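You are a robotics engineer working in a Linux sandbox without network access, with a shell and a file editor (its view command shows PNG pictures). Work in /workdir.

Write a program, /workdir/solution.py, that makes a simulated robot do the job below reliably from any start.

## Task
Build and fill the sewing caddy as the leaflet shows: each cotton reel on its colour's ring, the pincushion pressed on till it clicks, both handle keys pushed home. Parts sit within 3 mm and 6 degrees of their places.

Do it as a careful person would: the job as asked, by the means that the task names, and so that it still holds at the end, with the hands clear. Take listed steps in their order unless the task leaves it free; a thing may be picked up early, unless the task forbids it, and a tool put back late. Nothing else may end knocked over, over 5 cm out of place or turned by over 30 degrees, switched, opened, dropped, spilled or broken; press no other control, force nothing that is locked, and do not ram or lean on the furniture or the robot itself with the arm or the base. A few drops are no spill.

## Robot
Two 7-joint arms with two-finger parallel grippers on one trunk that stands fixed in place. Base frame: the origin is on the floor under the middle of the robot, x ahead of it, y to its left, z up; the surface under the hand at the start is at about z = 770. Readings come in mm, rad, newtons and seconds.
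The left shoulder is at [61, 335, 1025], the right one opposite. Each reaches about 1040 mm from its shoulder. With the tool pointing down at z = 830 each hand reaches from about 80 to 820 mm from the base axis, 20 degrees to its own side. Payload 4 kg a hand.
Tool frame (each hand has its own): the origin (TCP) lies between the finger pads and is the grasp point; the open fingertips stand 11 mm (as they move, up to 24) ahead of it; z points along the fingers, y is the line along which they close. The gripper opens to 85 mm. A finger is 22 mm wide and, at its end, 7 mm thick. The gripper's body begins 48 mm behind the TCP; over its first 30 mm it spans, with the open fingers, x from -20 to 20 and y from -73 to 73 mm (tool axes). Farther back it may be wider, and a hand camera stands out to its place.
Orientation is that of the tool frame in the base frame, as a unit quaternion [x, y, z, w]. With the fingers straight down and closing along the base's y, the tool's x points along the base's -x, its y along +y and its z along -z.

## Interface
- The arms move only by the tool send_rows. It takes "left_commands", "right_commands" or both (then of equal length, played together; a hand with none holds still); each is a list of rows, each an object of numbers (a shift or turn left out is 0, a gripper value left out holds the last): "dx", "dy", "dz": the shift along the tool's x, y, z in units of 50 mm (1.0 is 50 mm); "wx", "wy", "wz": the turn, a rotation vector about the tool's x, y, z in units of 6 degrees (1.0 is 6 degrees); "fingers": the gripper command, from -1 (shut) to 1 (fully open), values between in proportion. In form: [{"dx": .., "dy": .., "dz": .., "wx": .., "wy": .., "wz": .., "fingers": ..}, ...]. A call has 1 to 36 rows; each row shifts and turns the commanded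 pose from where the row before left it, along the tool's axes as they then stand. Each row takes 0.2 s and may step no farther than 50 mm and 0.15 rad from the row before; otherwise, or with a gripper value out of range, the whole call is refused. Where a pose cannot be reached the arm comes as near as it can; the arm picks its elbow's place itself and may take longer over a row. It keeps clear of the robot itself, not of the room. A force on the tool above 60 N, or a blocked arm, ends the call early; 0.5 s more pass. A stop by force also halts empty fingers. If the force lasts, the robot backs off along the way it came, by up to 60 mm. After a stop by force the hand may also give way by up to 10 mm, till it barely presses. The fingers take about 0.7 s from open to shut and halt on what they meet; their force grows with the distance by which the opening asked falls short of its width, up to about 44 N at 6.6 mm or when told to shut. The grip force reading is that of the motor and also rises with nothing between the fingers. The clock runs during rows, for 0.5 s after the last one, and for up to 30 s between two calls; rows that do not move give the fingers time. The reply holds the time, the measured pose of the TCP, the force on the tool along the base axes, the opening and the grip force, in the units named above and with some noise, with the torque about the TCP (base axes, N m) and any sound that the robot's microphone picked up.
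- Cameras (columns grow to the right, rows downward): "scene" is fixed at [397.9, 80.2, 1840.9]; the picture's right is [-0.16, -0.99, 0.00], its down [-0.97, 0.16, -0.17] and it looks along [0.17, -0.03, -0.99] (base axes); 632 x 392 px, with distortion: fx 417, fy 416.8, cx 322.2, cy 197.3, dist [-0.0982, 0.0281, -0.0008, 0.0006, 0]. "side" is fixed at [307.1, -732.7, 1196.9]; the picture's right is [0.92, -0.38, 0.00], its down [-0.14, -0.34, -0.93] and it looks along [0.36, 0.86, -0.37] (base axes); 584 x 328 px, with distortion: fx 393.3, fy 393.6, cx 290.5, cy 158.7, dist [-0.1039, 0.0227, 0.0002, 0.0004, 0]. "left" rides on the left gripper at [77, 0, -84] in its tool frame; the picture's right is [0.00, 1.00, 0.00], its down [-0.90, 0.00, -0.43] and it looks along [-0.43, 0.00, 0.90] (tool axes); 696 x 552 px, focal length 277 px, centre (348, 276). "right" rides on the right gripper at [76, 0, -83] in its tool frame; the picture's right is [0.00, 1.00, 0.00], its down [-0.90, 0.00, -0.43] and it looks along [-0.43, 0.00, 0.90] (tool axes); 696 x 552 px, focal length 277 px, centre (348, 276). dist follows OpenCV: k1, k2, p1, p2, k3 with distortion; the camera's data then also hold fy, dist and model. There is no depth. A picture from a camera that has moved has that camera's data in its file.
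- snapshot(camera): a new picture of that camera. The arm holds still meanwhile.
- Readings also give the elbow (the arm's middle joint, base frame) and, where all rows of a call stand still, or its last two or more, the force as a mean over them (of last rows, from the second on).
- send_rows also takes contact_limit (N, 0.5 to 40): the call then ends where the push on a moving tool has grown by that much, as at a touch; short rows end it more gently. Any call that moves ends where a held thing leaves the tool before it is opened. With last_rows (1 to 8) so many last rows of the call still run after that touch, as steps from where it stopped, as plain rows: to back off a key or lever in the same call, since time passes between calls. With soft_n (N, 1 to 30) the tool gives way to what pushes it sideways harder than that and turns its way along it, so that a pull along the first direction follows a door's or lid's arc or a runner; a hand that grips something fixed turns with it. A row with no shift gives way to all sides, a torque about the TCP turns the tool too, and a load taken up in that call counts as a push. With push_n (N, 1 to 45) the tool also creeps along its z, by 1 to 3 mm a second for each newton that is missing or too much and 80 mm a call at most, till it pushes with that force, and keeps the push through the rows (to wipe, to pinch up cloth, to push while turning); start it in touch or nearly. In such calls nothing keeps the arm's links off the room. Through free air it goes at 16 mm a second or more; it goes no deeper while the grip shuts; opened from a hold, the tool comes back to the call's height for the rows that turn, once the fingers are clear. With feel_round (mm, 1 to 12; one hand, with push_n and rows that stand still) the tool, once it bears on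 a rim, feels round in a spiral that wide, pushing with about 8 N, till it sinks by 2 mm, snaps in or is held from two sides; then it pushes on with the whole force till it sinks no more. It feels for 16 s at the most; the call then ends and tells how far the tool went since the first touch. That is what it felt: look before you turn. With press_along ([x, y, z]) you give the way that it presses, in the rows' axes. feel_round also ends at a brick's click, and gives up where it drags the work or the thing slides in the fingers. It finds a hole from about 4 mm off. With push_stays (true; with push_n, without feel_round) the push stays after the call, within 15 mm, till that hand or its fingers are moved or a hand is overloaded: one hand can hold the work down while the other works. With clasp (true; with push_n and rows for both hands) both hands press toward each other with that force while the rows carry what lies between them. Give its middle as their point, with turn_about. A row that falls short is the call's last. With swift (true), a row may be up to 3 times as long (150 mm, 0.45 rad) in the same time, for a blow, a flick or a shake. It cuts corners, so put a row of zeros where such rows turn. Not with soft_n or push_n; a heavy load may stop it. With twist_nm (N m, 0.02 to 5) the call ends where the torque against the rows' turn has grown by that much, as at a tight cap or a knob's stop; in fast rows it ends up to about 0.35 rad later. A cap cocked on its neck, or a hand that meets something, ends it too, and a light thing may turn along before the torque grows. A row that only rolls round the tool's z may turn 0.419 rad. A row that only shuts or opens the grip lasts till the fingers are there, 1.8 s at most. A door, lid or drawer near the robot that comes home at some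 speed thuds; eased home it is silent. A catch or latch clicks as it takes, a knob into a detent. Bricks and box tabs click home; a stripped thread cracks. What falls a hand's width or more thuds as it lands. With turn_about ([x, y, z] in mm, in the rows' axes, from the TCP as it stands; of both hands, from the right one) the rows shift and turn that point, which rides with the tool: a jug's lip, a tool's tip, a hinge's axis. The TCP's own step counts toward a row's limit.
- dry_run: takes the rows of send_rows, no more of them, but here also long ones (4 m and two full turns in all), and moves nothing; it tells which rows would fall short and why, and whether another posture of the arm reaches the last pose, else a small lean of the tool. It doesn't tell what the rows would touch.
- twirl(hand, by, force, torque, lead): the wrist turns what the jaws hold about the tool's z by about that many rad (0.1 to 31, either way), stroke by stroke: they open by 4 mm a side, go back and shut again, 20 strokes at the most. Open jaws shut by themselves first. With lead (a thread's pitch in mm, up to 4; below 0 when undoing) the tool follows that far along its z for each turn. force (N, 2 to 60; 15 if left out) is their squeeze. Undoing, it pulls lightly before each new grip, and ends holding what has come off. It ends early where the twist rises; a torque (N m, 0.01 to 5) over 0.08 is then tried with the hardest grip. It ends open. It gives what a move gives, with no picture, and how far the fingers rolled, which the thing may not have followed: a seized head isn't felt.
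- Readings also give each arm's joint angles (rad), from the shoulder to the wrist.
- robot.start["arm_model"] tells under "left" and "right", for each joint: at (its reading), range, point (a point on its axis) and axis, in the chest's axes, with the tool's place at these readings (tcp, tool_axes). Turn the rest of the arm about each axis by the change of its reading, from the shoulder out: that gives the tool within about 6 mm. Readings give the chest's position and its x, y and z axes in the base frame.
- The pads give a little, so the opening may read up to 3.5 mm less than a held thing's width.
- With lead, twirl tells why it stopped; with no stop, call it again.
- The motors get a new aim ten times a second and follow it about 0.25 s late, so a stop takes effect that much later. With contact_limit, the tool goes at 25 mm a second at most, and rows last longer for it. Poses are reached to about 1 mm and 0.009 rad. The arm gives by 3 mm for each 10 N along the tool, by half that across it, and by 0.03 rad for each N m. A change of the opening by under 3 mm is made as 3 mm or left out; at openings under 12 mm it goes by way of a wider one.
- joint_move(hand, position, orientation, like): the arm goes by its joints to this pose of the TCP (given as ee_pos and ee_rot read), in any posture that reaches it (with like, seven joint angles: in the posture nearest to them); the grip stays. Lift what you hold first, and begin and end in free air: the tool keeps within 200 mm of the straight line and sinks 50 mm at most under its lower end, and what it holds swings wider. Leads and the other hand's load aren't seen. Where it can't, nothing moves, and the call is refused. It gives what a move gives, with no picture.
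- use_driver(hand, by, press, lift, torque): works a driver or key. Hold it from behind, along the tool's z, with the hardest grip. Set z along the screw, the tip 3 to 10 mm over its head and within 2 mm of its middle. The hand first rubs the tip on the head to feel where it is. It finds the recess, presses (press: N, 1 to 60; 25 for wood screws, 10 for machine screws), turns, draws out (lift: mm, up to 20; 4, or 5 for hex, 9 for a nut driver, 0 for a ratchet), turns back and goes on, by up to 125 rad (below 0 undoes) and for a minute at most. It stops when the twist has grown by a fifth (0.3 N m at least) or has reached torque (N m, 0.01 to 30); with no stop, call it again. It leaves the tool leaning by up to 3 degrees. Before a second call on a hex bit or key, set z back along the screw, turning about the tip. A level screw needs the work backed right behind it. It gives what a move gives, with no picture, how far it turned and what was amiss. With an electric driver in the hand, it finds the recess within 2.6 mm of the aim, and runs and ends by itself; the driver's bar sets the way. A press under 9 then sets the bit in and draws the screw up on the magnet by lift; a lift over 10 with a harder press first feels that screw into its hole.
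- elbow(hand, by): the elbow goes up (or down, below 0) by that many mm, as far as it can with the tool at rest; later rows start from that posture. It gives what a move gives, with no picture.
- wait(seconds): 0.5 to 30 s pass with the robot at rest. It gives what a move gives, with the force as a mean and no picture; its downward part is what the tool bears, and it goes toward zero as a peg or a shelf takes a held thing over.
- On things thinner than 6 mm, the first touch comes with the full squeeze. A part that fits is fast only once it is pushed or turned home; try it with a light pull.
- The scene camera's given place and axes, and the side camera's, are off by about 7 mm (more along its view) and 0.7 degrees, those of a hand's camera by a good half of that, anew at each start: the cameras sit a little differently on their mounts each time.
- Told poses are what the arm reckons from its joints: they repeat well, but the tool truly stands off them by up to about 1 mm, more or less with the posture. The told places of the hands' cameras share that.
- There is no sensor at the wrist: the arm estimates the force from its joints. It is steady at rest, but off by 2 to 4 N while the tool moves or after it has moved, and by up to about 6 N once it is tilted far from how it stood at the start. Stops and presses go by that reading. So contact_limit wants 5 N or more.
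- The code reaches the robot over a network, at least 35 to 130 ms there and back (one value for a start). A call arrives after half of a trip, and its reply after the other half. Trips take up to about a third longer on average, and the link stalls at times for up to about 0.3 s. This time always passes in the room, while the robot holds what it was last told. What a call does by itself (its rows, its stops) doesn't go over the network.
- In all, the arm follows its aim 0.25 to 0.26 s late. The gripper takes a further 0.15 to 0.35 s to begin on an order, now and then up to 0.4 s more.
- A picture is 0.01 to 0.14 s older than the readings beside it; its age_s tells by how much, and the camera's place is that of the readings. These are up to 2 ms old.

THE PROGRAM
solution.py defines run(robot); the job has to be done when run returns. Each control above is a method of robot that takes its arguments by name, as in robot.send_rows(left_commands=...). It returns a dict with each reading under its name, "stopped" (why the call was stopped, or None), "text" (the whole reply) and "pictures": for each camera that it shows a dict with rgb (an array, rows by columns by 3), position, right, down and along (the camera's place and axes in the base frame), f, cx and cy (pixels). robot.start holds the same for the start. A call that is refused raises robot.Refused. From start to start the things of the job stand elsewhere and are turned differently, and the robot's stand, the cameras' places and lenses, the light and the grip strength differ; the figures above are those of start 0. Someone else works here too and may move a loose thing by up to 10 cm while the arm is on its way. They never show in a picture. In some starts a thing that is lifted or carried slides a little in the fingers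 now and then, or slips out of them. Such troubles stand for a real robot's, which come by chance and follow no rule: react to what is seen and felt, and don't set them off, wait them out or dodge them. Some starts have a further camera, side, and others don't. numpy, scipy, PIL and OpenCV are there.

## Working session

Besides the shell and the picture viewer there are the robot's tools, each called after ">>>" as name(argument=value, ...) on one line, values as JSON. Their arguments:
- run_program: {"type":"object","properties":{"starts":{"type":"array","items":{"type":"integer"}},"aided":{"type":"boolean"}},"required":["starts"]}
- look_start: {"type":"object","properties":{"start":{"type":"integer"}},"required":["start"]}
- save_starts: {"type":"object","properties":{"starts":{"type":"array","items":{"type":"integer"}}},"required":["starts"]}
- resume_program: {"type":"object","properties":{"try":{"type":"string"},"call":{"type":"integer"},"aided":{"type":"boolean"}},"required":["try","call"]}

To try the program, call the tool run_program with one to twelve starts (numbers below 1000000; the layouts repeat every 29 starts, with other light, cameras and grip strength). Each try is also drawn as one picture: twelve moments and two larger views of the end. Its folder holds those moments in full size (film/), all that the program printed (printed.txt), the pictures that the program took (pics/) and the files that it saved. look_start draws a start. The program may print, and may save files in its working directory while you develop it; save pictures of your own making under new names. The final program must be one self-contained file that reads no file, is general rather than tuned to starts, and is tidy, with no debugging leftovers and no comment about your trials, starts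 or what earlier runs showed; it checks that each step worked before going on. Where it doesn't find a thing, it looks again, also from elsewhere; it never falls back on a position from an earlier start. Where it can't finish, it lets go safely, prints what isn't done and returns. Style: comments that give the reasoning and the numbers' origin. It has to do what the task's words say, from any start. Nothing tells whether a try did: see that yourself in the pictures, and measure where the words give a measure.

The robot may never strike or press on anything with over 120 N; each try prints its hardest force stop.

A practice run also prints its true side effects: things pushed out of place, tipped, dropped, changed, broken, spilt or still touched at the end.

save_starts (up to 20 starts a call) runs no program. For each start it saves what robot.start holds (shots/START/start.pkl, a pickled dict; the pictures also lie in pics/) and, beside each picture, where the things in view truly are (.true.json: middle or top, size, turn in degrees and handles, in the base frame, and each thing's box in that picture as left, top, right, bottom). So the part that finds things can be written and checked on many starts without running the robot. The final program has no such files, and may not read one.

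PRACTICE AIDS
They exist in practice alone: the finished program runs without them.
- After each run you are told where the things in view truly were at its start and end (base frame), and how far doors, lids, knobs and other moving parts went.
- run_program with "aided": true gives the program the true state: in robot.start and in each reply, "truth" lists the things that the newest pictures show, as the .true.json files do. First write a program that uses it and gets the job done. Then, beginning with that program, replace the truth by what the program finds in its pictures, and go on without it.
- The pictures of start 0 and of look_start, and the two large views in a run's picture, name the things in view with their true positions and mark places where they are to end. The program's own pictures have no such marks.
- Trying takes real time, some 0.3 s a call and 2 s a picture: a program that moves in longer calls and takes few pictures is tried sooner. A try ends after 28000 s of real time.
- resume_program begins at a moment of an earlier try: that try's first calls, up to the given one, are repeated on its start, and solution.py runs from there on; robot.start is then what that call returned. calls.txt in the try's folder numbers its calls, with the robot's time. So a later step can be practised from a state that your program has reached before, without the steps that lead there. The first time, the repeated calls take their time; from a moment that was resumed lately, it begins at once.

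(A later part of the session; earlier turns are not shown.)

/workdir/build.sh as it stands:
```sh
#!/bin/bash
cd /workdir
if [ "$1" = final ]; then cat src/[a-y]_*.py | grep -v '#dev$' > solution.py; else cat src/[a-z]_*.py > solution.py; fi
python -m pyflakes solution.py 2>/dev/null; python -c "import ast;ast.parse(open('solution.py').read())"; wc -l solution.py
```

```bash
cd /workdir && cat src/e_steps.py src/f_room.py
```

```text
# ---------------------------------------------------------------- the leaflet's steps

@dataclass(eq=False)
class Grasp:
    pose: np.ndarray    # of the tool, in the frame of what it holds
    width: float
    cost: float = 0.0


def grasps(headings, width, low, depth, at=(0, 0), cost=0.0, tilts=range(-40, 51, 5)):
    """Grasps with the fingertips' lowest corner at height low.

    The pads lie over the point at with the spot that is depth behind their tips.
    """
    found = []
    for heading, tilt in itertools.product(headings, tilts):
        # A pad is 22 mm wide, so a tilt lowers one of its corners.
        height = low + depth * math.cos(math.radians(tilt)) + 11 * abs(math.sin(math.radians(tilt)))
        found.append(Grasp(tool(heading, tilt, (*at, height)) @ frame(z=depth - fingertip(width)), width, cost))
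    return found


class Rest:
    """A way for a part to stand or lie on a flat top, and the grasps that it then offers."""

    def __init__(self, pose, period, offered, steady=True):
        self.pose = pose        # of the part, in a frame on that top
        self.period = period    # turned about the vertical by this much, it is the same again
        self.steady = steady    # whether it can be set down so
        self.alike = [inverse(pose) @ frame(yaw=yaw) @ pose for yaw in range(0, 360, period)]
        self.grasps = [Grasp(inverse(pose) @ grasp.pose, grasp.width, grasp.cost) for grasp in offered]


ROUND = 10    # the period of round things: fine enough to choose a heading for the hand


def standing(period, offered, steady=True):
    return Rest(frame(), period, offered, steady)


def fallen(shape, turn, period, width, low, along=0.0, depth=3.0):
    """The part turned over, with its middle above the origin and grasps across its y there.

    A hand that leans one way as it takes the part and the other way as it lets go turns it
    through a right angle, so these grasps take in steep tilts.
    """
    pose = turn @ frame(*-shape.middle)
    pose[2, 3] -= carry(pose, shape.skin)[:, 2].min()
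    return Rest(pose, period, grasps((0, 180), width, low, depth, (along, 0), tilts=range(-50, 61, 5)))


@dataclass(eq=False)
class Kind:
    shape: Shape
    travel: float    # from where the part meets its hole or post to where it is home
    shorts: tuple    # how far before that it may be let go, if the fingers have no room
    rests: list      # as in the caddy first, then the fewer quarter turns from that the earlier


TOPPLED, UPSIDE_DOWN = frame(pitch=90), frame(pitch=180)
KINDS = {
    "divider": Kind(DIVIDER, 19, (0, 5, 10), [
        standing(180, grasps([90], 5, 21.5, 7) + grasps([90], 5, 21.5, 7, (0, -18), cost=3)
                 + grasps([0], 73, 21.5, 6, cost=8), steady=False),
        fallen(DIVIDER, TOPPLED, 180, 73, 0.8, 9)]),
    "ribbon spool": Kind(RIBBON, 30, (8, 12, 18), [
        standing(ROUND, grasps([0], 44.4, 10, 4)),
        fallen(RIBBON, TOPPLED, 180, 44.4, 12, 6)]),
    "thimble": Kind(THIMBLE, 15, (0, 4, 8), [
        standing(ROUND, grasps([0], 19, 4, 8)),
        fallen(THIMBLE, frame(pitch=96), 360, 19, 1.5, 0),
        fallen(THIMBLE, UPSIDE_DOWN, ROUND, 20, 10)]),
    "pincushion": Kind(CUSHION, 7.5, (0, 3), [
        standing(ROUND, grasps([0], 43, 18, 3)),
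        fallen(CUSHION, TOPPLED, 360, 43, 11, 2),
        fallen(CUSHION, UPSIDE_DOWN, ROUND, 43, 20)]),
    "pin": Kind(PIN, 23.5, (0, 6, 12), [
        standing(ROUND, grasps([0], 6, 54, 14), steady=False),
        fallen(PIN, TOPPLED, 180, 6, 0.5, 26)]),
    "reel": Kind(REEL, 61.5, (0, 15, 30), [
        standing(ROUND, grasps([0], 30, 30, 9) + grasps([0], 30, 37, 6, cost=3)),
        fallen(REEL, TOPPLED, 180, 30, 5, 20)]),
    "upright": Kind(UPRIGHT, 26, (0, 10), [
        standing(180, grasps([90], 12, 98, 14) + grasps([0], 32, 92, 12, cost=2)),
        fallen(UPRIGHT, TOPPLED, 360, 32, 1.2, 25),
        fallen(UPRIGHT, TOPPLED @ frame(yaw=90), 360, 12, 6, 25, depth=6)]),
    "handle bar": Kind(BAR, 31, (0,), [
        standing(180, grasps([0], 34, -4, 8) + grasps([0], 34, 1, 6, cost=2))]),
    "key": Kind(KEY, 24, (12, 15, 18), [
        standing(360, grasps([0, 180], 16, 2.5, 4, (-2, 0))),
        fallen(KEY, frame(pitch=-90), 360, 16, 1.2),
        fallen(KEY, frame(roll=90), 360, 15, 1.2, -12),
        fallen(KEY, frame(roll=-90), 360, 15, 1.2, -12),
        fallen(KEY, frame(roll=180), 360, 16, 1.2, -12)]),
}


class Part(Thing):
    """A part of the kit, with its seat: the pose in the base's frame in which it is home."""

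    def __init__(self, name, rack, place, seat):
        self.kind = KINDS[name]
        super().__init__(name, self.kind.shape, place, rack)
        self.seat, self.rest = seat, self.kind.rests[0]
        self.done = False
        self.origin = None    # its pose and rest when it was last picked up
        self.target = None    # where it is being carried
        self.attempts = 0     # how often it has been offered to its seat in the present grasp

    def lose(self):
        """Its whereabouts are unknown from now on; its pose is where it was last."""
        self.put(self.pose, None)
        self.known = self.done = False

    def pivot(self):
        """A frame in the part's middle whose z is up as the part rests."""
        pivot = inverse(self.rest.pose)
        pivot[:3, 3] = self.shape.middle
        return pivot

    def short_of(self, goal, short):
        """The pose so far before the goal: a key goes home along its shank, all else straight down."""
        return shifted(goal, -short * goal[:3, 0] if self.shape is KEY else short * UP)


def kit(reel_rack, wood_rack):
    """The leaflet's steps in their order, with each part where its rack has a place for it."""
    return [
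        [Part("divider", wood_rack, frame(x, -5, -12), frame(side * SLOT_X, POST_Y, -19))
         for x, side in ((-10, 1), (-70, -1))],
        *[[Part(name, reel_rack, frame(x, -95), frame(post, POST_Y, POCKET_FLOOR))]
          for name, x, post in (("ribbon spool", 72, 71), ("thimble", 0, 0), ("pincushion", -72, -71))],
        [Part("pin", reel_rack, frame(42 * k, 100, -19), frame(x, RING_Y, -23.5))
         for k, x in zip(range(-2, 3), RING_X)],
        [Part("reel", reel_rack, frame(*place), frame(x, RING_Y))
         for place, x in zip(((0, -25), (-36, 35), (72, -25), (-72, -25), (36, 35)), RING_X)],
        [Part("upright", wood_rack, frame(x, 85, -20), frame(side * MORTISE_X, 0, -26))
         for x, side in ((-10, 1), (-70, -1))],
        [Part("handle bar", wood_rack, frame(68, 0, 10, 90), frame(z=SHOULDER_Z))],
        # A key is home when its head meets the tenon: half a tenon and half a head before its middle.
        [Part("key", wood_rack, frame(x, -104, 0, 90), frame(yaw=yaw) @ frame(MORTISE_X - 14, 0, SHOULDER_Z + 12))
         for x, yaw in ((-10, 0), (-70, 180))]]


# ---------------------------------------------------------------- moving among the things

TABLE = 770.0    # the table's height as the task gives it; the pictures refine it
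HOVER = 14.0     # how far over its hole or post a part is lined up


@dataclass
class Target:
    """The poses, all equally good, to which a part may be brought."""
    rest: Rest
    goals: list
    hovers: list     # for each goal, where the last straight stretch begins
    shorts: tuple
    seated: bool
    margin: float = 1.2    # to be kept between the fingers and other things
    landings: dict = field(default_factory=dict)


@dataclass
class Landing:
    cost: float
    goal: np.ndarray
    hover: np.ndarray
    short: float


@dataclass
class Plan:
    cost: float
    arm: Arm
    grasp: Grasp
    pick: np.ndarray    # the part's pose as the grasp takes it
    target: Target


def awkwardness(tool_pose):
    """Some tilt lets the hand's camera look straight down; much of it shortens the pads' contact."""
    tilt = tilt_of(tool_pose)
    return ((tilt - 12) / 20) ** 2 if -56 < tilt < 81 else math.inf


def detours(arm, start, goal):
    """Ways from start to goal, as their corners: straight, then over the top, then roundabout."""
    yield [start, goal]
    top = max(start[2, 3], goal[2, 3])

    def corner(pose, height, draw, aside=0.0):
        inward = unit((arm.shoulder - pose[:3, 3]) * [1, 1, 0])
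        return shifted(pose, (top + height - pose[2, 3]) * UP + draw * inward + aside * np.cross(UP, inward))

    # Far out the arm can't rise much, so the way may also be drawn in toward the shoulder.
    for height in (0, 25, 50, 80, 110, 150, 200):
        for draws in ((0, 0), (60, 0), (0, 60), (60, 60), (160, 160)):
            yield [start, corner(start, height, draws[0]), corner(goal, height, draws[1]), goal]
    chance = np.random.default_rng(0)
    for _ in range(120):
        yield [start, *[corner(pose, *chance.uniform((-20, -10, -120), (160, 200, 120))) for pose in (start, goal)], goal]


class Room:
    """What stands where, and the ways between."""

    def __init__(self, robot):
        self.arms = Arm(robot, "left"), Arm(robot, "right")
        self.arms[0].other, self.arms[1].other = self.arms[::-1]
        self.base = Thing("base", BASE, frame(z=TABLE + 36))
        self.racks = Thing("reel rack", REEL_RACK, frame(z=TABLE + 24)), Thing("wood rack", WOOD_RACK, frame(z=TABLE + 26))
        self.steps = kit(*self.racks)
        self.parts = sum(self.steps, [])
        self.table = TABLE
        self.fixed = Solids()
        self.skins = {}

    @property
    def things(self):
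        return [thing for thing in (self.base, *self.racks, *self.parts) if thing.known]

    def obstacles(self, *without):
        return self.fixed + solids_of(t for t in self.things if t not in without and t.parent not in self.arms)

    def hand_skin(self, opening):
        opening = min(round(opening), 85)
        if opening not in self.skins:
            self.skins[opening] = hand_solids(opening).skin(5.0)
        return self.skins[opening]

    @staticmethod
    def apart(arm, pose, skin, other):
        """How far this arm, at that pose, stays from the other arm's solids."""
        _, wrist, elbow = arm.posture(pose)
        links = np.vstack([np.linspace(wrist[0], elbow[0], 8), np.linspace(elbow[0], arm.shoulder, 8)])
        return min(other.gap(carry(pose, skin[::3]), 60), other.gap(links, 110) - 50)

    def route(self, arm, start, goal, skin, obstacles, other):
        """A way that keeps 12 mm from the things and 25 from the other arm, as its legs, or None.

        Less will do near an end that has less room itself.
        """
        ends = [obstacles.gap(carry(pose, skin)) for pose in (start, goal)]
        room = min(0, arm.room([start, goal]).min()) - 4
        near = min(25, *[self.apart(arm, pose, skin, other) - 5 for pose in (start, goal)])

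        def clear(pose):
            need = min(12, *[min(gap, 3) + 0.3 * np.linalg.norm((pose - end)[:2, 3])
                             for gap, end in zip(ends, (start, goal))])
            return obstacles.gap(carry(pose, skin), 13) > need - 0.7

        for corners, other_way in itertools.product(detours(arm, start, goal), (False, True)):
            legs = list(zip(corners, corners[1:], [other_way] if len(corners) == 2 else [False, other_way, False]))
            poses = sum((between(a, b, 12, 5, turn) for a, b, turn in legs), [])
            if other_way and abs(wrap(heading_of(goal) - heading_of(start))) < 60 or arm.room(poses).min() < room:
                continue
            if all(map(clear, poses[::4] + poses)) \
                    and all(self.apart(arm, pose, skin, other) > near for pose in poses[::3]):
                return legs
        return None

    def travel(self, arm, goal, opening=None, may_clear=True):
        """Takes the hand to the goal; the other arm steps back if it is in the way."""
        skin = self.hand_skin(max(arm.width, opening or 0))
        if opening is not None:
            skin = np.vstack([skin, self.hand_skin(min(arm.width, opening))[::2]])
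        if arm.load:
            skin = np.vstack([skin, carry(arm.load.local, arm.load.shape.skin)])
        legs = self.route(arm, arm.pose, goal, skin, self.obstacles(), Solids())
        if legs and not all(self.apart(arm, pose, skin, arm.other.solids()) > 25
                            for a, b, turn in legs for pose in between(a, b, 30, 12, turn)):
            if may_clear:
                self.withdraw(arm.other)
            legs = self.route(arm, arm.pose, goal, skin, self.obstacles(), arm.other.solids())
        if legs is None:
            arm.balked.append(goal)
            raise Trouble(f"there is no clear way for the {arm.side} hand")
        poses = []
        for a, b, other_way in legs:
            if distance(a, b) > 1 or angle_between(a, b) > 0.2:
                # A row that stands still keeps the arm from cutting the corner.
                poses += between(a, b, 30 if arm.load else 45, 8, other_way) + [b]
        stopped = arm.follow(poses or [goal], opening)
        if stopped or distance(arm.pose, goal) > 8 or angle_between(arm.pose, goal) > 3:
            if not stopped:
                arm.balked.append(goal)
            raise Trouble(f"the {arm.side} hand didn't get there: {stopped or 'it fell short'}")

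    def withdraw(self, arm):
        """Draws the arm back to its own side, above everything on the table."""
        goal = tool(0, 15, (arm.shoulder[0] + 370, arm.shoulder[1] + 60 * arm.outward, self.table + 270))
        if distance(arm.pose, goal) > 20:
            self.travel(arm, goal, may_clear=False)

    def free(self, arm, pose, margin=15):
        """Whether the empty hand can be at this pose."""
        return arm.room(pose)[0] > 0 and self.obstacles().gap(carry(pose, self.hand_skin(85))) > margin

    def stance(self, arm, tools, raised, opening, obstacles, margin=1.2):
        """The best of the tool poses for this arm, as (cost, index), or None.

        The arm has to reach the raised pose that goes with it too, and to get away upward.
        """
        tools = np.array(tools)
        room = np.minimum(arm.room(tools), arm.room(raised))
        # The arm is most at ease well within its reach, its hand heading away from its shoulder.
        askew = np.array([wrap(heading_of(pose) - arm.bearing(pose[:3, 3])) for pose in tools])
        costs = np.maximum(45 - np.minimum(room, arm.room(frame(z=60) @ raised)), 0) / 9 + (askew / 70) ** 2
        best, skin = None, self.hand_skin(opening)
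        for k in np.argsort(costs):
            if best and costs[k] >= best[0]:
                break
            if room[k] < 0:
                continue
            gap = obstacles.gap(carry(tools[k], skin), 4)
            if gap > margin:
                gap = min(gap, *[obstacles.gap(carry(shifted(tools[k], z * UP), skin), 4) for z in (15, 35)])
            if gap > margin and not (best and best[0] < costs[k] + 4 - gap):
                best = costs[k] + 4 - gap, k
        return best

    def seating(self, part):
        """The part's seat as a target."""
        rest, travel = part.kind.rests[0], part.kind.travel
        goals = [self.base.pose @ part.seat @ turn for turn in rest.alike]
        back, up = (travel + 5, HOVER) if part.shape is KEY else (travel, HOVER)
        return Target(rest, goals, [shifted(part.short_of(goal, back), up * UP) for goal in goals], part.kind.shorts, True)

    def clearing(self, part, rest):
        """The roomiest spots of bare table between the robot and the kit, as a target."""
        others = solids_of(thing for thing in self.things if thing is not part)
        # The table begins some 300 mm before the robot; both arms reach best in the middle.
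        spots = [np.array([x, y, self.table]) for x in range(380, 620, 20) for y in range(-380, 381, 20)]
        spots.sort(key=lambda spot: 0.12 * math.hypot(spot[0] - 450, spot[1]) - others.gap(spot[None], 90))
        chosen = []
        for spot in spots:
            if len(chosen) < 3 and all(np.linalg.norm(spot - other) > 140 for other in chosen):
                chosen.append(spot)
        turns = range(0, 360, 30 if rest.period > ROUND else ROUND)
        goals = [frame(*spot, yaw=yaw) @ rest.pose for spot in chosen for yaw in turns]
        goals = [goal for goal in goals if others.gap(carry(goal, part.shape.skin)) > 12]
        return Target(rest, goals, [shifted(goal, 25 * UP) for goal in goals], (0, 3), False)

    def landing(self, arm, part, grasp, target):
        """How this arm best brings the part to the target in this grasp, or None."""
        if (arm, grasp) not in target.landings:
            target.landings[arm, grasp] = None
            for short in target.shorts if target.goals and awkwardness(target.goals[0] @ grasp.pose) < math.inf else ():
                ends = [part.short_of(goal, short) if target.seated else shifted(goal, short * UP) for goal in target.goals]
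                best = self.stance(arm, np.array(ends) @ grasp.pose, np.array(target.hovers) @ grasp.pose,
                                   grasp.width + 6, self.obstacles(part), target.margin)
                if best:
                    cost, k = best
                    target.landings[arm, grasp] = Landing(cost + (short - target.shorts[0]) / 2, target.goals[k], target.hovers[k], short)
                    break
        return target.landings[arm, grasp]

    def plan(self, part, pose, rest, target, routed=True):
        """The easiest way for one hand to take the part from this pose to the target, or None."""
        def least(grasp):
            return grasp.cost + awkwardness(pose @ grasp.pose) + awkwardness(target.goals[0] @ grasp.pose)

        obstacles, best = self.obstacles(part), None
        picks = np.array([pose @ turn for turn in rest.alike])
        for grasp, arm in itertools.product(sorted(rest.grasps, key=least) if target.goals else (), self.arms):
            if least(grasp) >= (best.cost if best else math.inf):
                break
            put = self.landing(arm, part, grasp, target)
            # The fingertips may come right down to what the part lies on: they feel their way there.
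            tools = frame(z=1.5) @ picks @ grasp.pose
            pick = put and self.stance(arm, tools, frame(z=35) @ tools, grasp.width + 10, obstacles)
            if not pick or (best and best.cost <= least(grasp) + pick[0] + put.cost):
                continue
            skin = np.vstack([self.hand_skin(grasp.width), carry(inverse(grasp.pose), part.shape.skin)])
            if not routed or self.route(arm, frame(z=35) @ tools[pick[1]], put.hover @ grasp.pose, skin, obstacles, Solids()):
                best = Plan(least(grasp) + pick[0] + put.cost, arm, grasp, picks[pick[1]], target)
                if not routed:
                    break
        return best

    def plan_relay(self, part):
        """A way to a clear spot where the part lies better for the rest of its way, or None."""
        seat, rests = self.seating(part), part.kind.rests
        targets = [self.clearing(part, rest) for rest in rests[:rests.index(part.rest) + 1] if rest.steady]
        for target in targets:
            onward = [k for k, goal in enumerate(target.goals) if self.plan(part, goal, target.rest, seat, routed=False)]
            good = Target(target.rest, [target.goals[k] for k in onward], [target.hovers[k] for k in onward], target.shorts, False)
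            plan = self.plan(part, part.pose, part.rest, good)
            if plan:
                return plan
        return next(filter(None, (self.plan(part, part.pose, part.rest, target) for target in targets)), None)
```

```bash
cd /workdir && cat src/g_look.py
```

```text
# ---------------------------------------------------------------- finding the kit

class Bench(Room):
    """Keeps track of the kit with the hand cameras."""

    def riders(self, thing):
        return [part for part in self.parts if part.parent is thing and part.known]

    def glance(self, arm, point, askew, tilt, away):
        """A view of the point with the hand heading askew of its bearing, or None if it can't be had."""
        for back in (0, 12, 25):
            pose = arm.facing(point, arm.bearing(point) + askew, tilt + back, away + 2 * back)
            if self.free(arm, pose):
                try:
                    self.travel(arm, pose)
                    return View(arm)
                except Trouble as trouble:
                    log("glance", trouble)  #dev
                    continue
        return None

    def hunt(self, thing, views, arms, yaws=range(0, 360, 3), play=1.0):
        """Finds a thing that stands level anywhere on the table, with further views if need be."""
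        group = [thing] + self.riders(thing)
        known = [other for other in self.things if other not in group]
        further = ((arm, np.array([x, y * arm.outward, self.table]))
                   for x, y in ((660, 330), (560, 60), (760, 150), (520, 460)) for arm in arms)
        before = thing.local
        while True:
            for view in filter(None, views):
                ahead = view.pose[:3, :3] @ [0, -0.45, 1]
                centre = view.eye + ahead * (self.table - view.eye[2]) / min(ahead[2], -0.6)
                poses = search([view], group, frame(*centre[:2], before[2, 3]), frame(), (240, 360), 3, yaws, known, 6)
                found = choose([view], group, poses, known + group, (8, 8, play), (0.1, 0.1, 5))
                log("hunt", thing.name, found, show(thing.pose))  #dev
                if found.score > 0.5 and found.count > 0.2 * len(thing.shape.edges) + 40:
                    thing.known = True
                    return
                thing.local = before
            arm, point = next(further, (None, None))
            if arm is None:
                raise Trouble(f"the {thing.name} is nowhere to be seen")
            views = [self.glance(arm, point, 0, 30, 430)]

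    def calibrate(self, arm):
        """Works out how the camera really sits on the hand, from views all round the base."""
        for _ in range(3):
            views = [self.glance(arm, self.base.pose[:3, 3], *vantage) for vantage in (
                (55, 12, 320), (25, 42, 330), (0, 5, 370), (-25, 42, 330), (-60, 12, 320))]
            views = [view for view in views if view]
            mount = Freedom(views, 6, 0.7)
            freedoms = [mount, Freedom([self.base], (10, 10, 6), (0.1, 0.1, 3))]
            fit(views, [self.base], freedoms + [Freedom([view], 0.25, 0.05) for view in views],
                [self.base], (14, 8, 4, 2, 1.25))
            scores = [match([view], [self.base], [self.base]).score for view in views]
            log("calibrate", arm.side, mount.moved * [1, 1, 1, 57.3, 57.3, 57.3], np.round(scores, 2), show(self.base.pose))  #dev
            if len(views) > 2 and min(scores) > 0.6:
                arm.mount = arm.mount @ twist(mount.moved)
                return
            self.hunt(self.base, views[::-1], [arm], play=8)
        raise Trouble(f"the {arm.side} camera's views of the base don't agree")

    def leaflet(self, views):
        """The leaflet as an obstacle: a wide pale sheet that leans back from the far side."""
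        xs, ys = np.arange(620, 1000, 5.0), np.arange(-450, 450, 5.0)
        grid = np.stack(np.meshgrid(xs, ys, self.table, indexing="ij"), -1).reshape(-1, 3)
        pale = np.zeros(len(grid), bool)
        for view in views:
            lab = view.read(view.lab, view.project(grid).reshape(len(xs), -1, 2)).reshape(-1, 3)
            pale |= (lab[:, 0] > 60) & (np.hypot(lab[:, 1], lab[:, 2]) < 16) & view.shows(grid, solids_of(self.things))
        rows = np.flatnonzero(pale.reshape(len(xs), -1).sum(1) > 30)
        edge = xs[rows[0]] - 10 if len(rows) else xs[-1] - 50
        log("leaflet", edge)  #dev
        return box(0, 80, -450, 450, 0, 330).at(frame(edge, 0, self.table, pitch=24))

    def sort_reels(self, views):
        """Gives each reel the seat on the ring that is nearest to its thread in colour."""
        reels = [part for part in self.parts if part.shape is REEL]
        seats, solids = [reel.seat for reel in reels], solids_of(self.things)

        def tint(pose, points):
            found = [view.colour(carry(pose, points), solids) for view in views]
            found = [lab for lab in found if lab is not None]
            if not found:
                raise Trouble("a colour can't be seen")
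            # Shade changes how strong a colour is, but not its hue; white has none.
            _, a, b = np.median(found, 0)
            return np.array([a, b]) / max(math.hypot(a, b), 25)

        rings = np.array([tint(self.base.pose @ seat, circle(16.4, 0)[:, :3]) for seat in seats])
        threads = np.array([tint(reel.pose, np.vstack([circle(13.8, z)[:, :3] for z in (15, 28)])) for reel in reels])
        unlike = np.linalg.norm(threads[:, None] - rings, axis=2)
        for i, j in zip(*linear_sum_assignment(unlike)):
            reels[i].seat = seats[j]
        log("colours", unlike[linear_sum_assignment(unlike)], [int(r.seat[0, 3]) for r in reels])  #dev

    def survey(self):
        """Finds the base, the racks and the parts, and calibrates both cameras on the base."""
        # Until all is found, the hands keep above the tallest part: a racked upright, 157 mm.
        self.fixed = box(200, 1500, -1200, 1200, 0, self.table + 160)
        for arm in self.arms:
            # Heading along the forearm, the camera is on the far side and the wrist can turn both ways.
            x, y, _ = arm.pose[:3, 3] - arm.elbow
            arm.follow(between(arm.pose, tool(math.degrees(math.atan2(y, x)), 0, arm.pose[:3, 3]), 45, 8))
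        views = []
        for arm in self.arms[::-1]:
            self.travel(arm, tool(0, 30, (arm.shoulder[0] + 380, 230 * arm.outward, self.table + 310)))
            views.insert(0, View(arm))
        self.hunt(self.base, views, self.arms, play=8)
        for arm in self.arms:
            self.calibrate(arm)
        self.base.local = levelled(self.base.pose)
        self.table = self.base.pose[2, 3] - 36
        for view in views:
            view.local = view.tool @ view.arm.mount
        for rack, order in zip(self.racks, (-1, 1)):
            rack.local[2, 3] += self.table - TABLE
            for part in self.parts:
                part.known |= part.parent is rack and part.shape is not UPRIGHT
            self.hunt(rack, views[::order], self.arms[::order])
        # An upright stands either in its socket or loose on the table.
        uprights = [part for part in self.parts if part.shape is UPRIGHT]
        views.append(self.glance(self.arms[0], carry(self.racks[1].pose, [-60, 40, 40]), 0, 40, 380))
        views = [view for view in views if view]
        for part in uprights:
            found = choose(views[::2], [part], [part.pose], self.things + [part], (1, 1, 0.5), (0.3, 0.3, 1))
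            log("racked", found)  #dev
            part.known = found.score > 0.45
        for part in uprights:
            if not part.known:
                part.put(frame(z=self.table), None)
                self.hunt(part, views[::-1], self.arms, range(0, 180, 10), 0.5)
        self.sort_reels(views)
        self.fixed = box(200, 1500, -1200, 1200, 0, self.table) + self.leaflet(views)

    def measure(self, thing, views):
        """Fits a thing to the views near where it should be."""
        if not isinstance(thing, Part):
            thing.local = levelled(thing.local)
            fit(views, [thing] + self.riders(thing), [Freedom([thing], (3, 3, 0.7), (0.1, 0.1, 1.5))], self.things)
            return match(views, [thing], self.things)
        if thing.parent and thing.local[2, 3] < -5:
            play = (0.3, 0.3, 0.1), (0.1, 0.1, 0.3)    # a socket holds its part
        else:
            play = (3, 3, 0.2), (0.1, 0.1, 3)
        return choose(views, [thing], [thing.pose], self.things, *play, thing.pivot())

    def review(self, views, focus):
        """Measures a part and what it stands on, and checks its neighbours.

        Someone may have moved any of them.  Returns whether one was found elsewhere.
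        """
        moved = False
        for thing in self.things:
            apart = np.linalg.norm(thing.skin()[:, :2] - focus.middle()[:2], axis=1).min()
            if thing.parent in (self.base, *self.arms) or apart > 130:
                continue
            local, pose = thing.local, thing.pose
            found = self.measure(thing, views)
            log("review", thing.name, found, show(thing.local)) if thing in (focus, focus.parent) or found.score < 0.3 and found.count > 19 else 0  #dev
            missing = found.score < 0.27 and found.count >= (12 if thing is focus else 25)
            if missing or thing not in (focus, focus.parent):
                thing.local = local
            if missing and not isinstance(thing, Part):
                self.hunt(thing, views, [arm for arm in self.arms if not arm.load])
            elif missing and not self.spot(thing, views, thing.middle(), 125) and thing is focus:
                thing.lose()
                raise Trouble(f"the {thing.name} isn't where it was")
            moved |= distance(pose, thing.pose) > 5 or angle_between(pose, thing.pose) > 6
        keep_state(self, views, focus)  #dev
        return moved

    def spot(self, part, views, centre, span):
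        """Searches the views for the part, standing or lying within span of the centre."""
        known = [thing for thing in self.things if thing is not part]
        obstacles, before = self.obstacles(part), (part.pose, part.parent, part.rest)
        radius = np.linalg.norm(part.shape.skin - part.shape.middle, axis=1).max()
        # It may have slid back to where it came from, or on into its seat.
        guesses = [([part.origin[0]], None, part.origin[1]),
                   ([part.short_of(self.base.pose @ part.seat, short) for short in np.arange(0, part.kind.travel, 5)],
                    self.base, part.kind.rests[0])] if part.origin else []
        # The tops that it may lie on: the table, a rack or the pocket's floor, and the base.
        for rest, height in itertools.product(part.kind.rests, (0, 23, 36)):
            plane = frame(*centre[:2], self.table + height)
            yaws = np.arange(0, rest.period, min(10, math.degrees(4 / radius)))
            poses = search(views, [part], plane, rest.pose, (span, span), 2, yaws, known, 6) if rest.steady else []
            guesses.append(([pose for pose in poses if abs(obstacles.gap(carry(pose, part.shape.skin))) < 5], None, rest))
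        best = Match(0, 0), *before
        for poses, parent, part.rest in guesses:
            if poses:
                found = choose(views, [part], poses, known + [part], (3, 3, 1.5), (2, 2, 4), part.pivot())
                log("   spot", part.name, found, show(part.pose)) if found.score > 0.35 else 0  #dev
                if found.score > 0.45 and found.evidence > max(best[0].evidence, 5):
                    best = found, part.pose, parent, part.rest
        found, pose, parent, part.rest = best
        part.put(pose, parent)
        part.known |= found.count > 0
        log("SPOT", part.name, found, show(part.pose), part.kind.rests.index(part.rest))  #dev
        keep_state(self, views, part)  #dev
        return found.count > 0

    def seek(self, part):
        """Looks for a lost part: where it was last, then in ever farther places on the table."""
        last = part.middle()
        places = [np.array([x, y, 0]) for x in (400, 600, 780) for y in range(-500, 501, 200)]
        for x, y, _ in [last] + sorted(places, key=lambda place: np.linalg.norm((place - last)[:2])):
            arm, point = self.arms[int(y < 0)], np.array([x, y, self.table + 20])
            views = [view for view in (self.glance(arm, point, askew, 25, 290) for askew in (40, -40)) if view]
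            if views and self.spot(part, views, point, 130):
                return
        raise Trouble(f"the {part.name} is nowhere to be seen")

    def post_watcher(self, watcher, part, along):
        """Brings a hand to where its camera best sees the part, if it can along the given line."""
        solids, holder = solids_of(self.things), watcher.other.solids()
        foot, across = part.pose[:3, 3], unit(np.cross(along, UP))
        poses = np.array([watcher.pose] + [watcher.facing(foot, heading, tilt, away) for heading in range(0, 360, 15)
                                           for tilt in (45, 60, -40, -55) for away in (215, 260, 320)])
        obstacles, skin, rated = self.obstacles(), self.hand_skin(watcher.width), []
        for k in np.flatnonzero(watcher.room(poses) > 10):
            pose = poses[k]
            if obstacles.gap(carry(pose, skin[::3])) < 22 or self.apart(watcher, pose, skin, holder) < 45:
                continue
            camera = Camera(watcher, pose, holder + hand_solids(watcher.width).at(pose))
            points, ways = camera.visible_edges(part, solids)
            # How many pixels each edge moves for a millimetre across, and for one upward.
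            rays = points - camera.eye
            slopes = unit(np.cross(rays, ways)) * camera.focal / np.linalg.norm(rays, axis=1, keepdims=True)
            worth = np.log(1 + np.sum((slopes @ across) ** 2)) + 0.3 * np.log(1 + np.sum(slopes[:, 2] ** 2))
            worth += 1.5 * abs(unit(foot - camera.eye) @ along)
            rated.append((worth + (0.6 if k == 0 else -angle_between(pose, watcher.pose) / 300), k))
        for _, k in sorted(rated, reverse=True)[:6]:
            try:
                if k:
                    self.travel(watcher, poses[k], may_clear=False)
                return
            except Trouble as trouble:
                log("watcher", trouble)  #dev
                if not part.known:
                    raise

    def line_up(self, arm, part):
        """Measures how the part lies in the fingers and where the base is, in the same pictures."""
        self.post_watcher(arm.other, part, arm.pose[:3, 1])
        views = [View(arm), View(arm.other)]
        base = self.measure(self.base, views[:1])
        if base.score < 0.35 and base.count > 60:
            self.hunt(self.base, views, [arm.other])
            return
        # The holding hand's camera sets the frame; the other arm's readings may be off from it.
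        freedoms = [Freedom([self.base], (3, 3, 1.5), (0.1, 0.1, 1.5)), Freedom(views[1:], 1.5, 0.3)]
        fit(views, [self.base], freedoms, self.things)
        # Between the pads a part can slide and turn only in their plane.
        pads = arm.pose @ frame(z=fingertip(arm.width) - 8, roll=90)
        nominal = part.local  #dev
        others = [thing for thing in self.things if thing is not part]
        slid = search(views, [part], pads, inverse(pads) @ part.pose, (20, 20), 1.5, range(-36, 37, 3), others, 3)
        play = (1.5, 1.5, 0.3), (0.25, 0.25, 1.5), inverse(part.pose) @ pads
        held = choose(views, [part], [part.pose], self.things, *play)
        local = part.local
        if choose(views, [part], slid, self.things, *play).evidence < 1.1 * held.evidence + 3:
            part.local = local
        held = match(views, [part], self.things)
        log("line_up", part.name, "base", show(self.base.pose), [match([v], [self.base], self.things) for v in views], "held", show(inverse(pads) @ part.pose @ inverse(nominal) @ inverse(arm.pose) @ pads), "SLID" if part.local is not local else "", [match([v], [part], self.things) for v in views])  #dev
        keep_state(self, views, part)  #dev

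    def proudness(self, part):
        """How far before its seat the pictures show the part; it counts as lost if they don't show it."""
        arm = min(self.arms, key=lambda arm: -distance(arm.pose, part.pose))
        camera = Camera(arm, arm.pose, arm.solids() + arm.other.solids())
        if len(camera.visible_edges(part, solids_of(self.things))[0]) < 15:
            self.post_watcher(arm, part, part.pose[:3, 1])
        views = [View(arm), View(arm.other)]
        fit(views, [self.base], [Freedom([view], 2, 0.3) for view in views], self.things)
        seat, expected = self.base.pose @ part.seat, part.pose
        play = (2 if part.shape is KEY else 0.5, 0.5, 1 if part.shape is KEY else 2), (0.5, 0.5, 0.5)
        found = choose(views, [part], [expected], self.things, *play)
        local = part.local
        poses = [part.short_of(seat, short) for short in np.arange(0, part.kind.travel + 3, 4)]
        if choose(views, [part], poses, self.things, *play).evidence < 1.1 * found.evidence + 3:
            part.local = local
        found = match(views, [part], self.things)
        x, _, z = (inverse(seat) @ part.pose)[:3, 3]
        log("CHECK", part.name, [match([v], [part], self.things) for v in views], show(inverse(seat) @ part.pose))  #dev
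        keep_state(self, views, part)  #dev
        proud = -x if part.shape is KEY else z
        part.put(part.short_of(seat, max(proud, 0)), self.base)
        if found.score < 0.27:
            part.lose()
            raise Trouble(f"the {part.name} isn't in its seat")
        return proud
```

```bash
cd /workdir && cat src/h_job.py src/z_dev.py
```

```text
# ---------------------------------------------------------------- putting it together

class Job(Bench):

    def approach(self, part, plan):
        """Brings the open hand over the part, looking twice; returns False if things have moved."""
        arm, opening = plan.arm, plan.grasp.width + 10
        grip = part.pose @ plan.grasp.pose
        looks = [arm.facing(part.middle(), heading_of(grip), tilt_of(grip) + more, away)
                 for more in (0, 15) for away in (200, 240, 280, 330)]
        look = next((pose for pose in looks if self.free(arm, pose)), None)
        if look is not None:
            self.travel(arm, look, opening)
            if self.review([View(arm)], part):
                return False
        self.travel(arm, self.clear_of(part, part.pose @ plan.grasp.pose, opening), opening)
        return not self.review([View(arm)], part)

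    def clear_of(self, part, pose, opening):
        """The hand's pose, raised till the fingertips are 12 mm over the part."""
        tips = carry(pose, [(x, 0, fingertip(opening)) for x in (-11, 11)])
        return shifted(pose, (part.skin()[:, 2].max() - tips[:, 2].min() + 12) * UP)

    def fetch(self, part):
        """Picks the part up with a grasp that also serves at its seat, or at a spot on the way."""
        plan = self.plan(part, part.pose, part.rest, self.seating(part)) or self.plan_relay(part)
        if plan is None:
            part.lose()
            raise Trouble(f"no hand can take the {part.name} as it lies")
        arm, grasp = plan.arm, plan.grasp
        part.put(plan.pick, part.parent)
        log("plan", part.name, arm.side, "tilt", round(tilt_of(part.pose @ grasp.pose)), "w", grasp.width, "cost", round(plan.cost, 1), "head", round(heading_of(part.pose @ grasp.pose)), "" if plan.target.seated else "RELAY")  #dev
        if not self.approach(part, plan):
            return
        grip = part.pose @ grasp.pose
        if arm.move(shifted(grip, 4 * UP), contact_limit=10) or arm.settle(grip, 0.8):
            if distance(arm.pose, grip) > 4:
                arm.balked.append(grip)
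                raise Trouble(f"the fingers met something on their way to the {part.name}")
            arm.move(shifted(arm.pose, 0.5 * UP))
        arm.grip(0)
        width = arm.width
        if not -4 < width - grasp.width < 2.5:
            arm.grip(grasp.width + 10)
            raise Trouble(f"the fingers closed to {width:.1f} mm on the {part.name}")
        part.origin, part.target, part.attempts = (part.pose, part.rest), plan.target, 0
        # The pads centre the part and square it to themselves; only their own plane is left open.
        offset = (inverse(arm.pose) @ grip)[:3, 3] * [1, 0, 1]
        part.local, part.parent = shifted(inverse(grasp.pose), offset), arm
        arm.load, arm.hold, arm.clicked, arm.other.clicked = part, width, False, False
        obstacles = self.obstacles()
        lift = next((z for z in range(25, 75, 5) if obstacles.gap(part.skin() + z * UP) > 12), 75)
        arm.move(shifted(arm.pose, lift * UP), step=6)

    def deliver(self, part):
        """Offers the held part to its seat; if this grasp won't do for that, sets it down."""
        arm = part.parent
        grasp = Grasp(inverse(part.local), arm.hold)
        planned = [part.target] if not part.target.seated else [self.seating(part)] if part.attempts < 4 else []
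        others = (self.clearing(part, rest) for rest in sorted(part.kind.rests, key=lambda rest: not rest.steady))
        for target in itertools.chain(planned, others):
            # The planned margin has to absorb how the part really lies in the fingers.
            target.margin = -0.3
            landing = self.landing(arm, part, grasp, target)
            if landing:
                break
        else:
            raise Trouble(f"there is no place to put the {part.name}")
        seat = inverse(self.base.pose) @ landing.goal
        self.travel(arm, landing.hover @ grasp.pose)
        self.line_up(arm, part)
        goal = self.base.pose @ seat if target.seated else landing.goal
        before, now = landing.goal @ grasp.pose, goal @ inverse(part.local)
        if distance(before, now) > 8 or angle_between(before, now) > 4:
            return
        part.attempts += 1
        if not target.seated:
            self.set_down(arm, part, goal, target.rest, landing.short)
        elif part.shape is KEY:
            self.slide(arm, part, goal, landing.short)
        else:
            self.lower(arm, part, goal, landing.short)

    def let_go(self, arm, part, pose, parent, rest):
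        arm.load = None
        part.put(pose, parent)
        part.rest = rest
        arm.grip(arm.width + 7)
        arm.move(self.clear_of(part, arm.pose, arm.width), step=8)

    def set_down(self, arm, part, goal, rest, short):
        down = goal @ inverse(part.local)
        arm.move(shifted(down, (short + 8) * UP), contact_limit=8)
        arm.move(shifted(down, (short or -4) * UP), step=1.5, contact_limit=5)
        self.let_go(arm, part, shifted(goal, (part.pose - goal)[:3, 3] * [1, 1, 0]), None, rest)

    def lower(self, arm, part, goal, short):
        """Lowers the held part into its hole or onto its post, and pushes it home."""
        travel = part.kind.travel

        def over(height):
            return part.short_of(goal, height) @ inverse(part.local)

        def height():
            return (part.pose - goal)[2, 3]

        # Slowly through the mouth, so that a miss ends gently.
        mouth = over(travel - 3)
        (arm.move(over(travel + 7), contact_limit=8) or arm.settle(over(travel + 3))
         or arm.follow(between(arm.pose, mouth, 1.2, 3) + between(mouth, over(short - 1), 4, 3), contact_limit=6))
        log("DOWN", part.name, part.attempts, (part.pose - goal)[:3, 3], "short", short)  #dev
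        if height() > short + 3:
            # A firmer push takes it off a chamfer.  After a miss, the hand also feels round.
            arm.press(-UP, 12, rows=3)
            if height() > travel - 3 and part.attempts > 1:
                arm.press(-UP, 10, feel_round=3)
            log("CAUGHT", (part.pose - goal)[:3, 3])  #dev
            if height() > travel - 3:
                arm.move(shifted(arm.pose, HOVER * UP))
                raise Trouble(f"the {part.name} missed its seat")
            arm.move(shifted(arm.pose, (short - 1 - height()) * UP), step=4, contact_limit=12)
        # The cushion's catch takes 15 to 25 N; the other parts only have to reach the bottom.
        for force in () if short else (20, 27) if part.shape is CUSHION else (9,):
            if not arm.clicked:
                arm.press(-UP, force)
                log("PRESSED", part.name, force, height(), arm.force)  #dev
        self.let_go(arm, part, self.base.pose @ part.seat, self.base, part.kind.rests[0])

    def slide(self, arm, key, goal, short):
        """Sets the held key on the bar and slides it into the tenon as far as the fingers can go."""
        travel = key.kind.travel

        def before(back, height):
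            return goal @ frame(-back, 0, height) @ inverse(key.local)

        # The hole's floor is flush with the bar, so a touch on the bar gives the height.
        (arm.move(before(travel + 3, 7), contact_limit=8) or arm.settle(before(travel + 3, 3))
         or arm.move(before(travel + 3, -3), step=0.8, contact_limit=6))
        level = (key.pose - goal)[2, 3] + 0.2
        arm.settle(before(travel + 1, level))
        arm.move(before(short, level), step=1.5, contact_limit=7)
        back = -(inverse(goal) @ key.pose)[0, 3]
        log("SLID", key.attempts, "level", level, (inverse(goal) @ key.pose)[:3, 3], "short", short, arm.force)  #dev
        # The first 4 mm of the shank taper; past them it is in the hole.
        if back > travel - 5:
            arm.move(before(travel + 5, level))
            arm.move(before(travel + 5, HOVER))
            raise Trouble("the key missed its hole")
        self.let_go(arm, key, key.short_of(goal, back), self.base, key.kind.rests[0])

    def handle(self, part, offered, turns):
        """The easiest of the grasps on a seated part for either hand, as (arm, tool pose)."""
        best, seat = None, self.base.pose @ part.seat
        for grasp, arm in itertools.product(offered, self.arms):
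            tools = seat @ np.array(turns) @ grasp.pose
            found = self.stance(arm, tools, frame(z=30) @ tools, grasp.width, self.obstacles(part), 0.5)
            cost = found and found[0] + awkwardness(tools[0]) + distance(arm.pose, tools[0]) / 200
            if found and (best is None or cost < best[0]):
                best = cost, arm, tools[found[1]]
        if best is None:
            raise Trouble(f"no hand can get at the {part.name} to push it home")
        return best[1:]

    def push(self, part, proud):
        """Presses on the top of a part that isn't quite down, or hasn't clicked."""
        # A post stands out of a reel or the ribbon spool: the fingertips go on either side of it.
        opening = 14 if part.shape in (REEL, RIBBON) else 0
        top = part.shape.skin[:, 2].max()
        arm, pose = self.handle(part, grasps([0, 90], opening, top + max(proud, 0), 0, tilts=range(-15, 31, 5)), part.rest.alike)
        self.travel(arm, shifted(pose, 15 * UP), opening)
        arm.move(shifted(pose, -(proud + 3) * UP), step=2, contact_limit=7)
        for force in (22, 30, 38) if part.shape is CUSHION else (14,):
            if not arm.clicked:
                arm.press(-UP, force, rows=6)
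                log("PUSHED", part.name, force, (arm.pose - pose)[2, 3] + proud, arm.force)  #dev
        arm.move(shifted(pose, 20 * UP))

    def pinch(self, key, proud):
        """Squeezes the key's head and the tenon together; a push from one side would shift the caddy."""
        # Head and tenon together are 28 mm thick; the shank, 6 mm high, passes under the fingertips.
        span = 28 + proud + 9
        arm, pose = self.handle(key, grasps([90, -90], span, 7.8, 4, (6 - proud / 2, 0)), [frame()])
        out = key.pose[:3, 0]
        self.travel(arm, shifted(pose, 26 * UP), span)
        if arm.move(shifted(pose, 4 * UP), contact_limit=8) or arm.settle(pose, 0.8):
            if distance(arm.pose, pose) > 3:
                arm.balked.append(pose)
                raise Trouble("the fingers met something on their way to the key's head")
        # As the fingers close, the hand moves out so that the outer one stays just off the tenon.
        for width in np.linspace(span, 32, math.ceil((span - 32) / 5) + 1)[1:]:
            shift = (span - width) / 2 - 2.5
            arm.follow([shifted(pose, shift * out) @ frame(z=fingertip(span) - fingertip(width))] * 3, width)
        arm.grip(0)
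        width = arm.width
        log("PINCH", width, arm.force)  #dev
        arm.grip(max(width, 28) + 8)
        arm.move(shifted(arm.pose, 28 * UP))
        key.local = key.seat
        if not 25 < width < 29.5:
            raise Trouble(f"key and tenon together measure {width:.1f} mm")

    def confirm(self, part):
        """Checks that a part is home, and sees to it if it isn't quite."""
        def home():
            return proud < 2 and (part.shape is not CUSHION or any(arm.clicked for arm in self.arms))

        proud = self.proudness(part)
        if not home() or part.shape is KEY:
            (self.pinch if part.shape is KEY else self.push)(part, max(proud, 0))
            # Pressed home, it may seem a millimetre farther off before it counts as stuck.
            proud = self.proudness(part) - 1
        if not home():
            if part.shape is not KEY:
                part.put(part.pose, None)
            raise Trouble(f"the {part.name} won't go home")
        part.local, part.done = part.seat, True

    def recoil(self):
        """After trouble, lifts any hand that is down among the things."""
        for arm in self.arms:
            if self.obstacles().gap(carry(arm.pose, self.hand_skin(arm.width))) < 10:
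                arm.move(shifted(arm.pose, 30 * UP), contact_limit=15)

    def complete(self, part):
        """Works on a part till it is home, each turn doing what its state asks for."""
        troubles, troubled = 0, False
        for arm in self.arms:
            arm.balked.clear()
        for _ in range(40):
            try:
                if troubled:
                    troubled = False
                    self.recoil()
                if not part.known:
                    self.seek(part)
                elif part.parent is self.base:
                    self.confirm(part)
                elif part.parent in self.arms:
                    self.deliver(part)
                else:
                    self.fetch(part)
            except Trouble as trouble:
                print("Trouble:", trouble)
                log_trouble(self, trouble)  #dev
                troubles, troubled = troubles + 1, True
            if part.done:
                return
            if troubles == 10 or troubles == 3 and not part.known:  #dev
                break  #dev
        raise Trouble(f"the {part.name} can't be fitted")

    def build(self):
        self.survey()
        for step in self.steps:
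            # The far seats first, so that no finished part is in the way to them.
            for part in sorted(step, key=lambda part: -(self.base.pose @ part.seat)[0, 3]):
                log("=====", part.name)  #dev
                self.complete(part)

    def finish(self):
        """Lets go of anything still held, on whatever is under it, and takes the hands away."""
        for arm in self.arms:
            try:
                if arm.load:
                    arm.move(shifted(arm.pose, -300 * UP), contact_limit=6)
                    self.let_go(arm, arm.load, arm.load.pose, None, arm.load.rest)
            except Trouble as trouble:
                print("Trouble:", trouble)
        for arm in sorted(self.arms, key=lambda arm: arm.pose[0, 3]) * 2:
            try:
                self.withdraw(arm)
            except Trouble as trouble:
                print("Trouble:", trouble)


def run(robot):
    job = Job(robot)
    try:
        job.build()
    except (Trouble, robot.Refused) as trouble:
        print("Stopped:", trouble)
    job.finish()
    missing = [part.name for part in job.parts if not part.done]
    print("Not done: " + ", ".join(missing) if missing else "The caddy is built and filled.")
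    log_end(job)  #dev


import pickle, time, traceback
np.set_printoptions(suppress=True, precision=2, linewidth=250)
_T0 = time.time()
_VIEWS = []
_CALLS = [0]
def log(*a):
    with open('log.txt', 'a') as f: print(*[round(x, 2) if isinstance(x, float) else x for x in a], file=f)
def show(T):
    return "(%.2f %.2f %.2f | %.2f %.2f %.2f)" % (*T[:3, 3], *Rotation.from_matrix(T[:3, :3]).as_euler('ZYX', degrees=True))
def log_send(arm, rows, options, reply):
    goal = getattr(arm, 'goal', None); arm.goal = None
    extra = [l for l in reply['text'].split('\n') if not l.startswith(('left_', 'right_', 'chest', 'time_s', 'left joints', 'right joints'))]
    err = '' if goal is None else 'err %s %.2f' % ((arm.pose - goal)[:3, 3].round(1), angle_between(arm.pose, goal))
    r, w, e = arm.posture(arm.pose)
    extra = [x.replace("the force on the tool changed by as much as was asked; the commanded pose now lies on the row's line, as far along as the tool got", 'CONTACT') for x in extra]
    log('   .', _CALLS[0], arm.side[0], len(rows), {k: v for k, v in options.items() if k != 'press_along'} or '', arm.pose[:3, 3].round(1), err, 'F', arm.force, 'w', arm.width, reply[arm.side + '_grasp_force'],
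        'room %.0f elb %.0f' % (r[0], np.linalg.norm(e[0] - arm.elbow)), 'q', np.round(arm.joints[3:], 1), 't', reply['time_s'], '%.0f' % (time.time() - _T0), extra or '')
def keep_view(view):
    view.number = len(_VIEWS); _VIEWS.append(1)
    log('   view', view.number, view.arm.side)
    pickle.dump(dict(call=_CALLS[0], tool=view.tool, local=view.local, side=view.arm.side, width=view.arm.width,
                     robot=(view.robot.poses, view.robot.halves, view.robot.rounds)), open('v%03d.pkl' % view.number, 'wb'))
_SHAPES = {id(v): k for k, v in list(globals().items()) if isinstance(v, Shape)}
def keep_state(job, views, part):
    T = [job.base, *job.racks, *job.parts]
    pickle.dump(dict(views=[(v.number, v.local) for v in views], part=T.index(part), table=job.table, fixed=(job.fixed.poses, job.fixed.halves, job.fixed.rounds),
                     arms=[dict(mount=a.mount, hold=a.hold, load=T.index(a.load) if a.load else None, clicked=a.clicked) for a in job.arms],
                     more=[dict(known=t.known, **(dict(done=t.done, seat=t.seat, rest=t.kind.rests.index(t.rest), origin=t.origin and (t.origin[0], t.kind.rests.index(t.origin[1]))) if isinstance(t, Part) else {})) for t in T],
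                     things=[(t.name, _SHAPES[id(t.shape)], t.pose, T.index(t.parent) if t.parent in T else getattr(t.parent, 'side', None)) for t in T]),
                open('s%03d.pkl' % views[0].number if views else 'x%03d.pkl' % _CALLS[0], 'wb'))
def log_trouble(job, trouble):
    log('TROUBLE', trouble, 'call', _CALLS[0])
    keep_state(job, [], job.parts[0])
    if 'slipped' in str(trouble):
        job.arms[0].robot.snapshot(camera='scene')
def log_end(job):
    log('RESULT', [p.name for p in job.parts if not p.done])
    job.fixed = box(200, 1500, -1200, 1200, 0, job.table)
    views = [v for v in (job.glance(arm, carry(job.base.pose, [0, 0, 40]), 0, 45, 330) for arm in job.arms) if v]
    fit(views, [job.base], [Freedom([view], 2, 0.3) for view in views], job.things)
    log('FINAL', [(p.name[:3], match(views, [p], job.things)) for p in job.parts])
    keep_state(job, views, job.parts[0])
    job.finish()
class _Counted:
    def __init__(self, robot): self._r = robot
    def __getattr__(self, k):
        f = getattr(self._r, k)
        if k in ('start', 'Refused'): return f
        def g(*a, **kw):
            _CALLS[0] += 1
            return f(*a, **kw)
        return g
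_run = run
def run(robot):
    try: _run(_Counted(robot))
    except Exception:
        log(traceback.format_exc()); print(traceback.format_exc()[-600:])
    log('END real', time.time() - _T0, 'cpu', time.process_time())
```

```bash
cd /workdir && ./build.sh && cat dev.py v1.py
```

```text
1800 solution.py
# offline helpers: loads the program's parts into one namespace
import glob,pickle,sys,time,json
for _f in sorted(glob.glob('/workdir/src/[a-y]_*.py')): exec(compile(open(_f).read(),_f,'exec'))
np.set_printoptions(suppress=True,precision=2,linewidth=170)
def load(f): return pickle.load(open(f,'rb'))
from ef import tile
def gamma(im,g=.7): return np.clip((im/255.)**g*1.15*255,0,255).astype(np.uint8)
def overlay(view,rgb,things,scene,crop=None,s=2,pad=25):
    sol=solids_of(scene);S=[x for x in (view.sight(t,sol,1.5) for t in things) if x]
    if crop is None:
        u=np.vstack([view.project(carry(t.pose,t.shape.skin)) for t in things[:1]])
        lo=np.clip(u.min(0)-pad,0,view.size-20).astype(int);hi=np.clip(u.max(0)+pad,lo+20,view.size).astype(int);crop=(lo[1],hi[1],lo[0],hi[0])
    im=cv2.resize(gamma(rgb[crop[0]:crop[1],crop[2]:crop[3],::-1]),None,fx=s,fy=s,interpolation=cv2.INTER_CUBIC)
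    for x in S:
        P,e,_=misfit(x)
        for p,ee,k in zip((view.project(P)-[crop[2],crop[0]]+.5)*s-.5,e,x.strength):
            cv2.circle(im,(int(round(p[0])),int(round(p[1]))),1,(0,255,0) if k>.2 and abs(ee)<.7 else (0,0,255),-1)
    return im
def log(*a): print(*[round(x,2) if isinstance(x,float) else x for x in a])
def show(T): return "(%.2f %.2f %.2f | %.2f %.2f %.2f)" % (*T[:3, 3], *Rotation.from_matrix(T[:3, :3]).as_euler('ZYX', degrees=True))
def keep_view(v): pass
def keep_state(*a): pass
class _A:
    lens=(276.8,np.array([347.5,275.5]),np.array([696,552]));mount=np.eye(4)
def getview(D,n):
    d=load(f'{D}/v{n:03d}.pkl');v=View.__new__(View);Camera.__init__(v,_A,d['tool'],Solids(*d['robot']));v.local=d['local'];v.side=d['side'];v.width=d['width'];v.number=n
    v.rgb=cv2.imdecode(d['png'],1) if 'png' in d else cv2.imread(f"{D}/pics/{d['call']:03d}_{d['side']}.png")[:,:,::-1].copy();rgb=np.minimum(v.rgb/np.percentile(v.rgb,99.8),1).astype(np.float32);v.lab=cv2.GaussianBlur(cv2.cvtColor(rgb,cv2.COLOR_RGB2Lab),(0,0),.6);return v
def getstate(D,n):
    d=load(f'{D}/s{n:03d}.pkl');V=[]
    for k,l in d['views']: v=getview(D,k);v.local=l;V.append(v)
    T=[Thing(a,globals()[b],c) for a,b,c,_ in d['things']]
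    for t,(_,_,c,p) in zip(T,d['things']):
        t.holder=p if isinstance(p,str) else None
        if isinstance(p,int): t.put(c,T[p])
    p=T[d['part']] if d['part'] is not None else None
    if 'more' in d: T=[t for t,m in zip(T,d['more']) if m['known'] or t is p]
    return V,T,p
def rundir(n,s=None): return sorted(glob.glob(f'/workdir/runs/{n:03d}_*'+('' if s is None else f'start{s}')))[0]
from dev import *
ims=[]
for a in sys.argv[1:]:
    if '_' in a: D=glob.glob('/workdir/runs/*'+a.replace('_','_start'))[0];S=sorted(int(f[-7:-4]) for f in glob.glob(D+'/s*.pkl'));continue
    V,T,p=getstate(D,S[int(a)] if int(a)<0 else int(a))
    for v in V:
        im=overlay(v,v.rgb,[p],T,s=3,pad=26);k=370/max(im.shape[:2]);im=cv2.resize(im,None,fx=k,fy=k,interpolation=cv2.INTER_AREA if k<1 else cv2.INTER_CUBIC)
        cv2.putText(im,f'{v.number}',(3,14),0,.5,(0,255,255));ims.append(im)
tile(ims,'tmp/o.png',W=1500)
```

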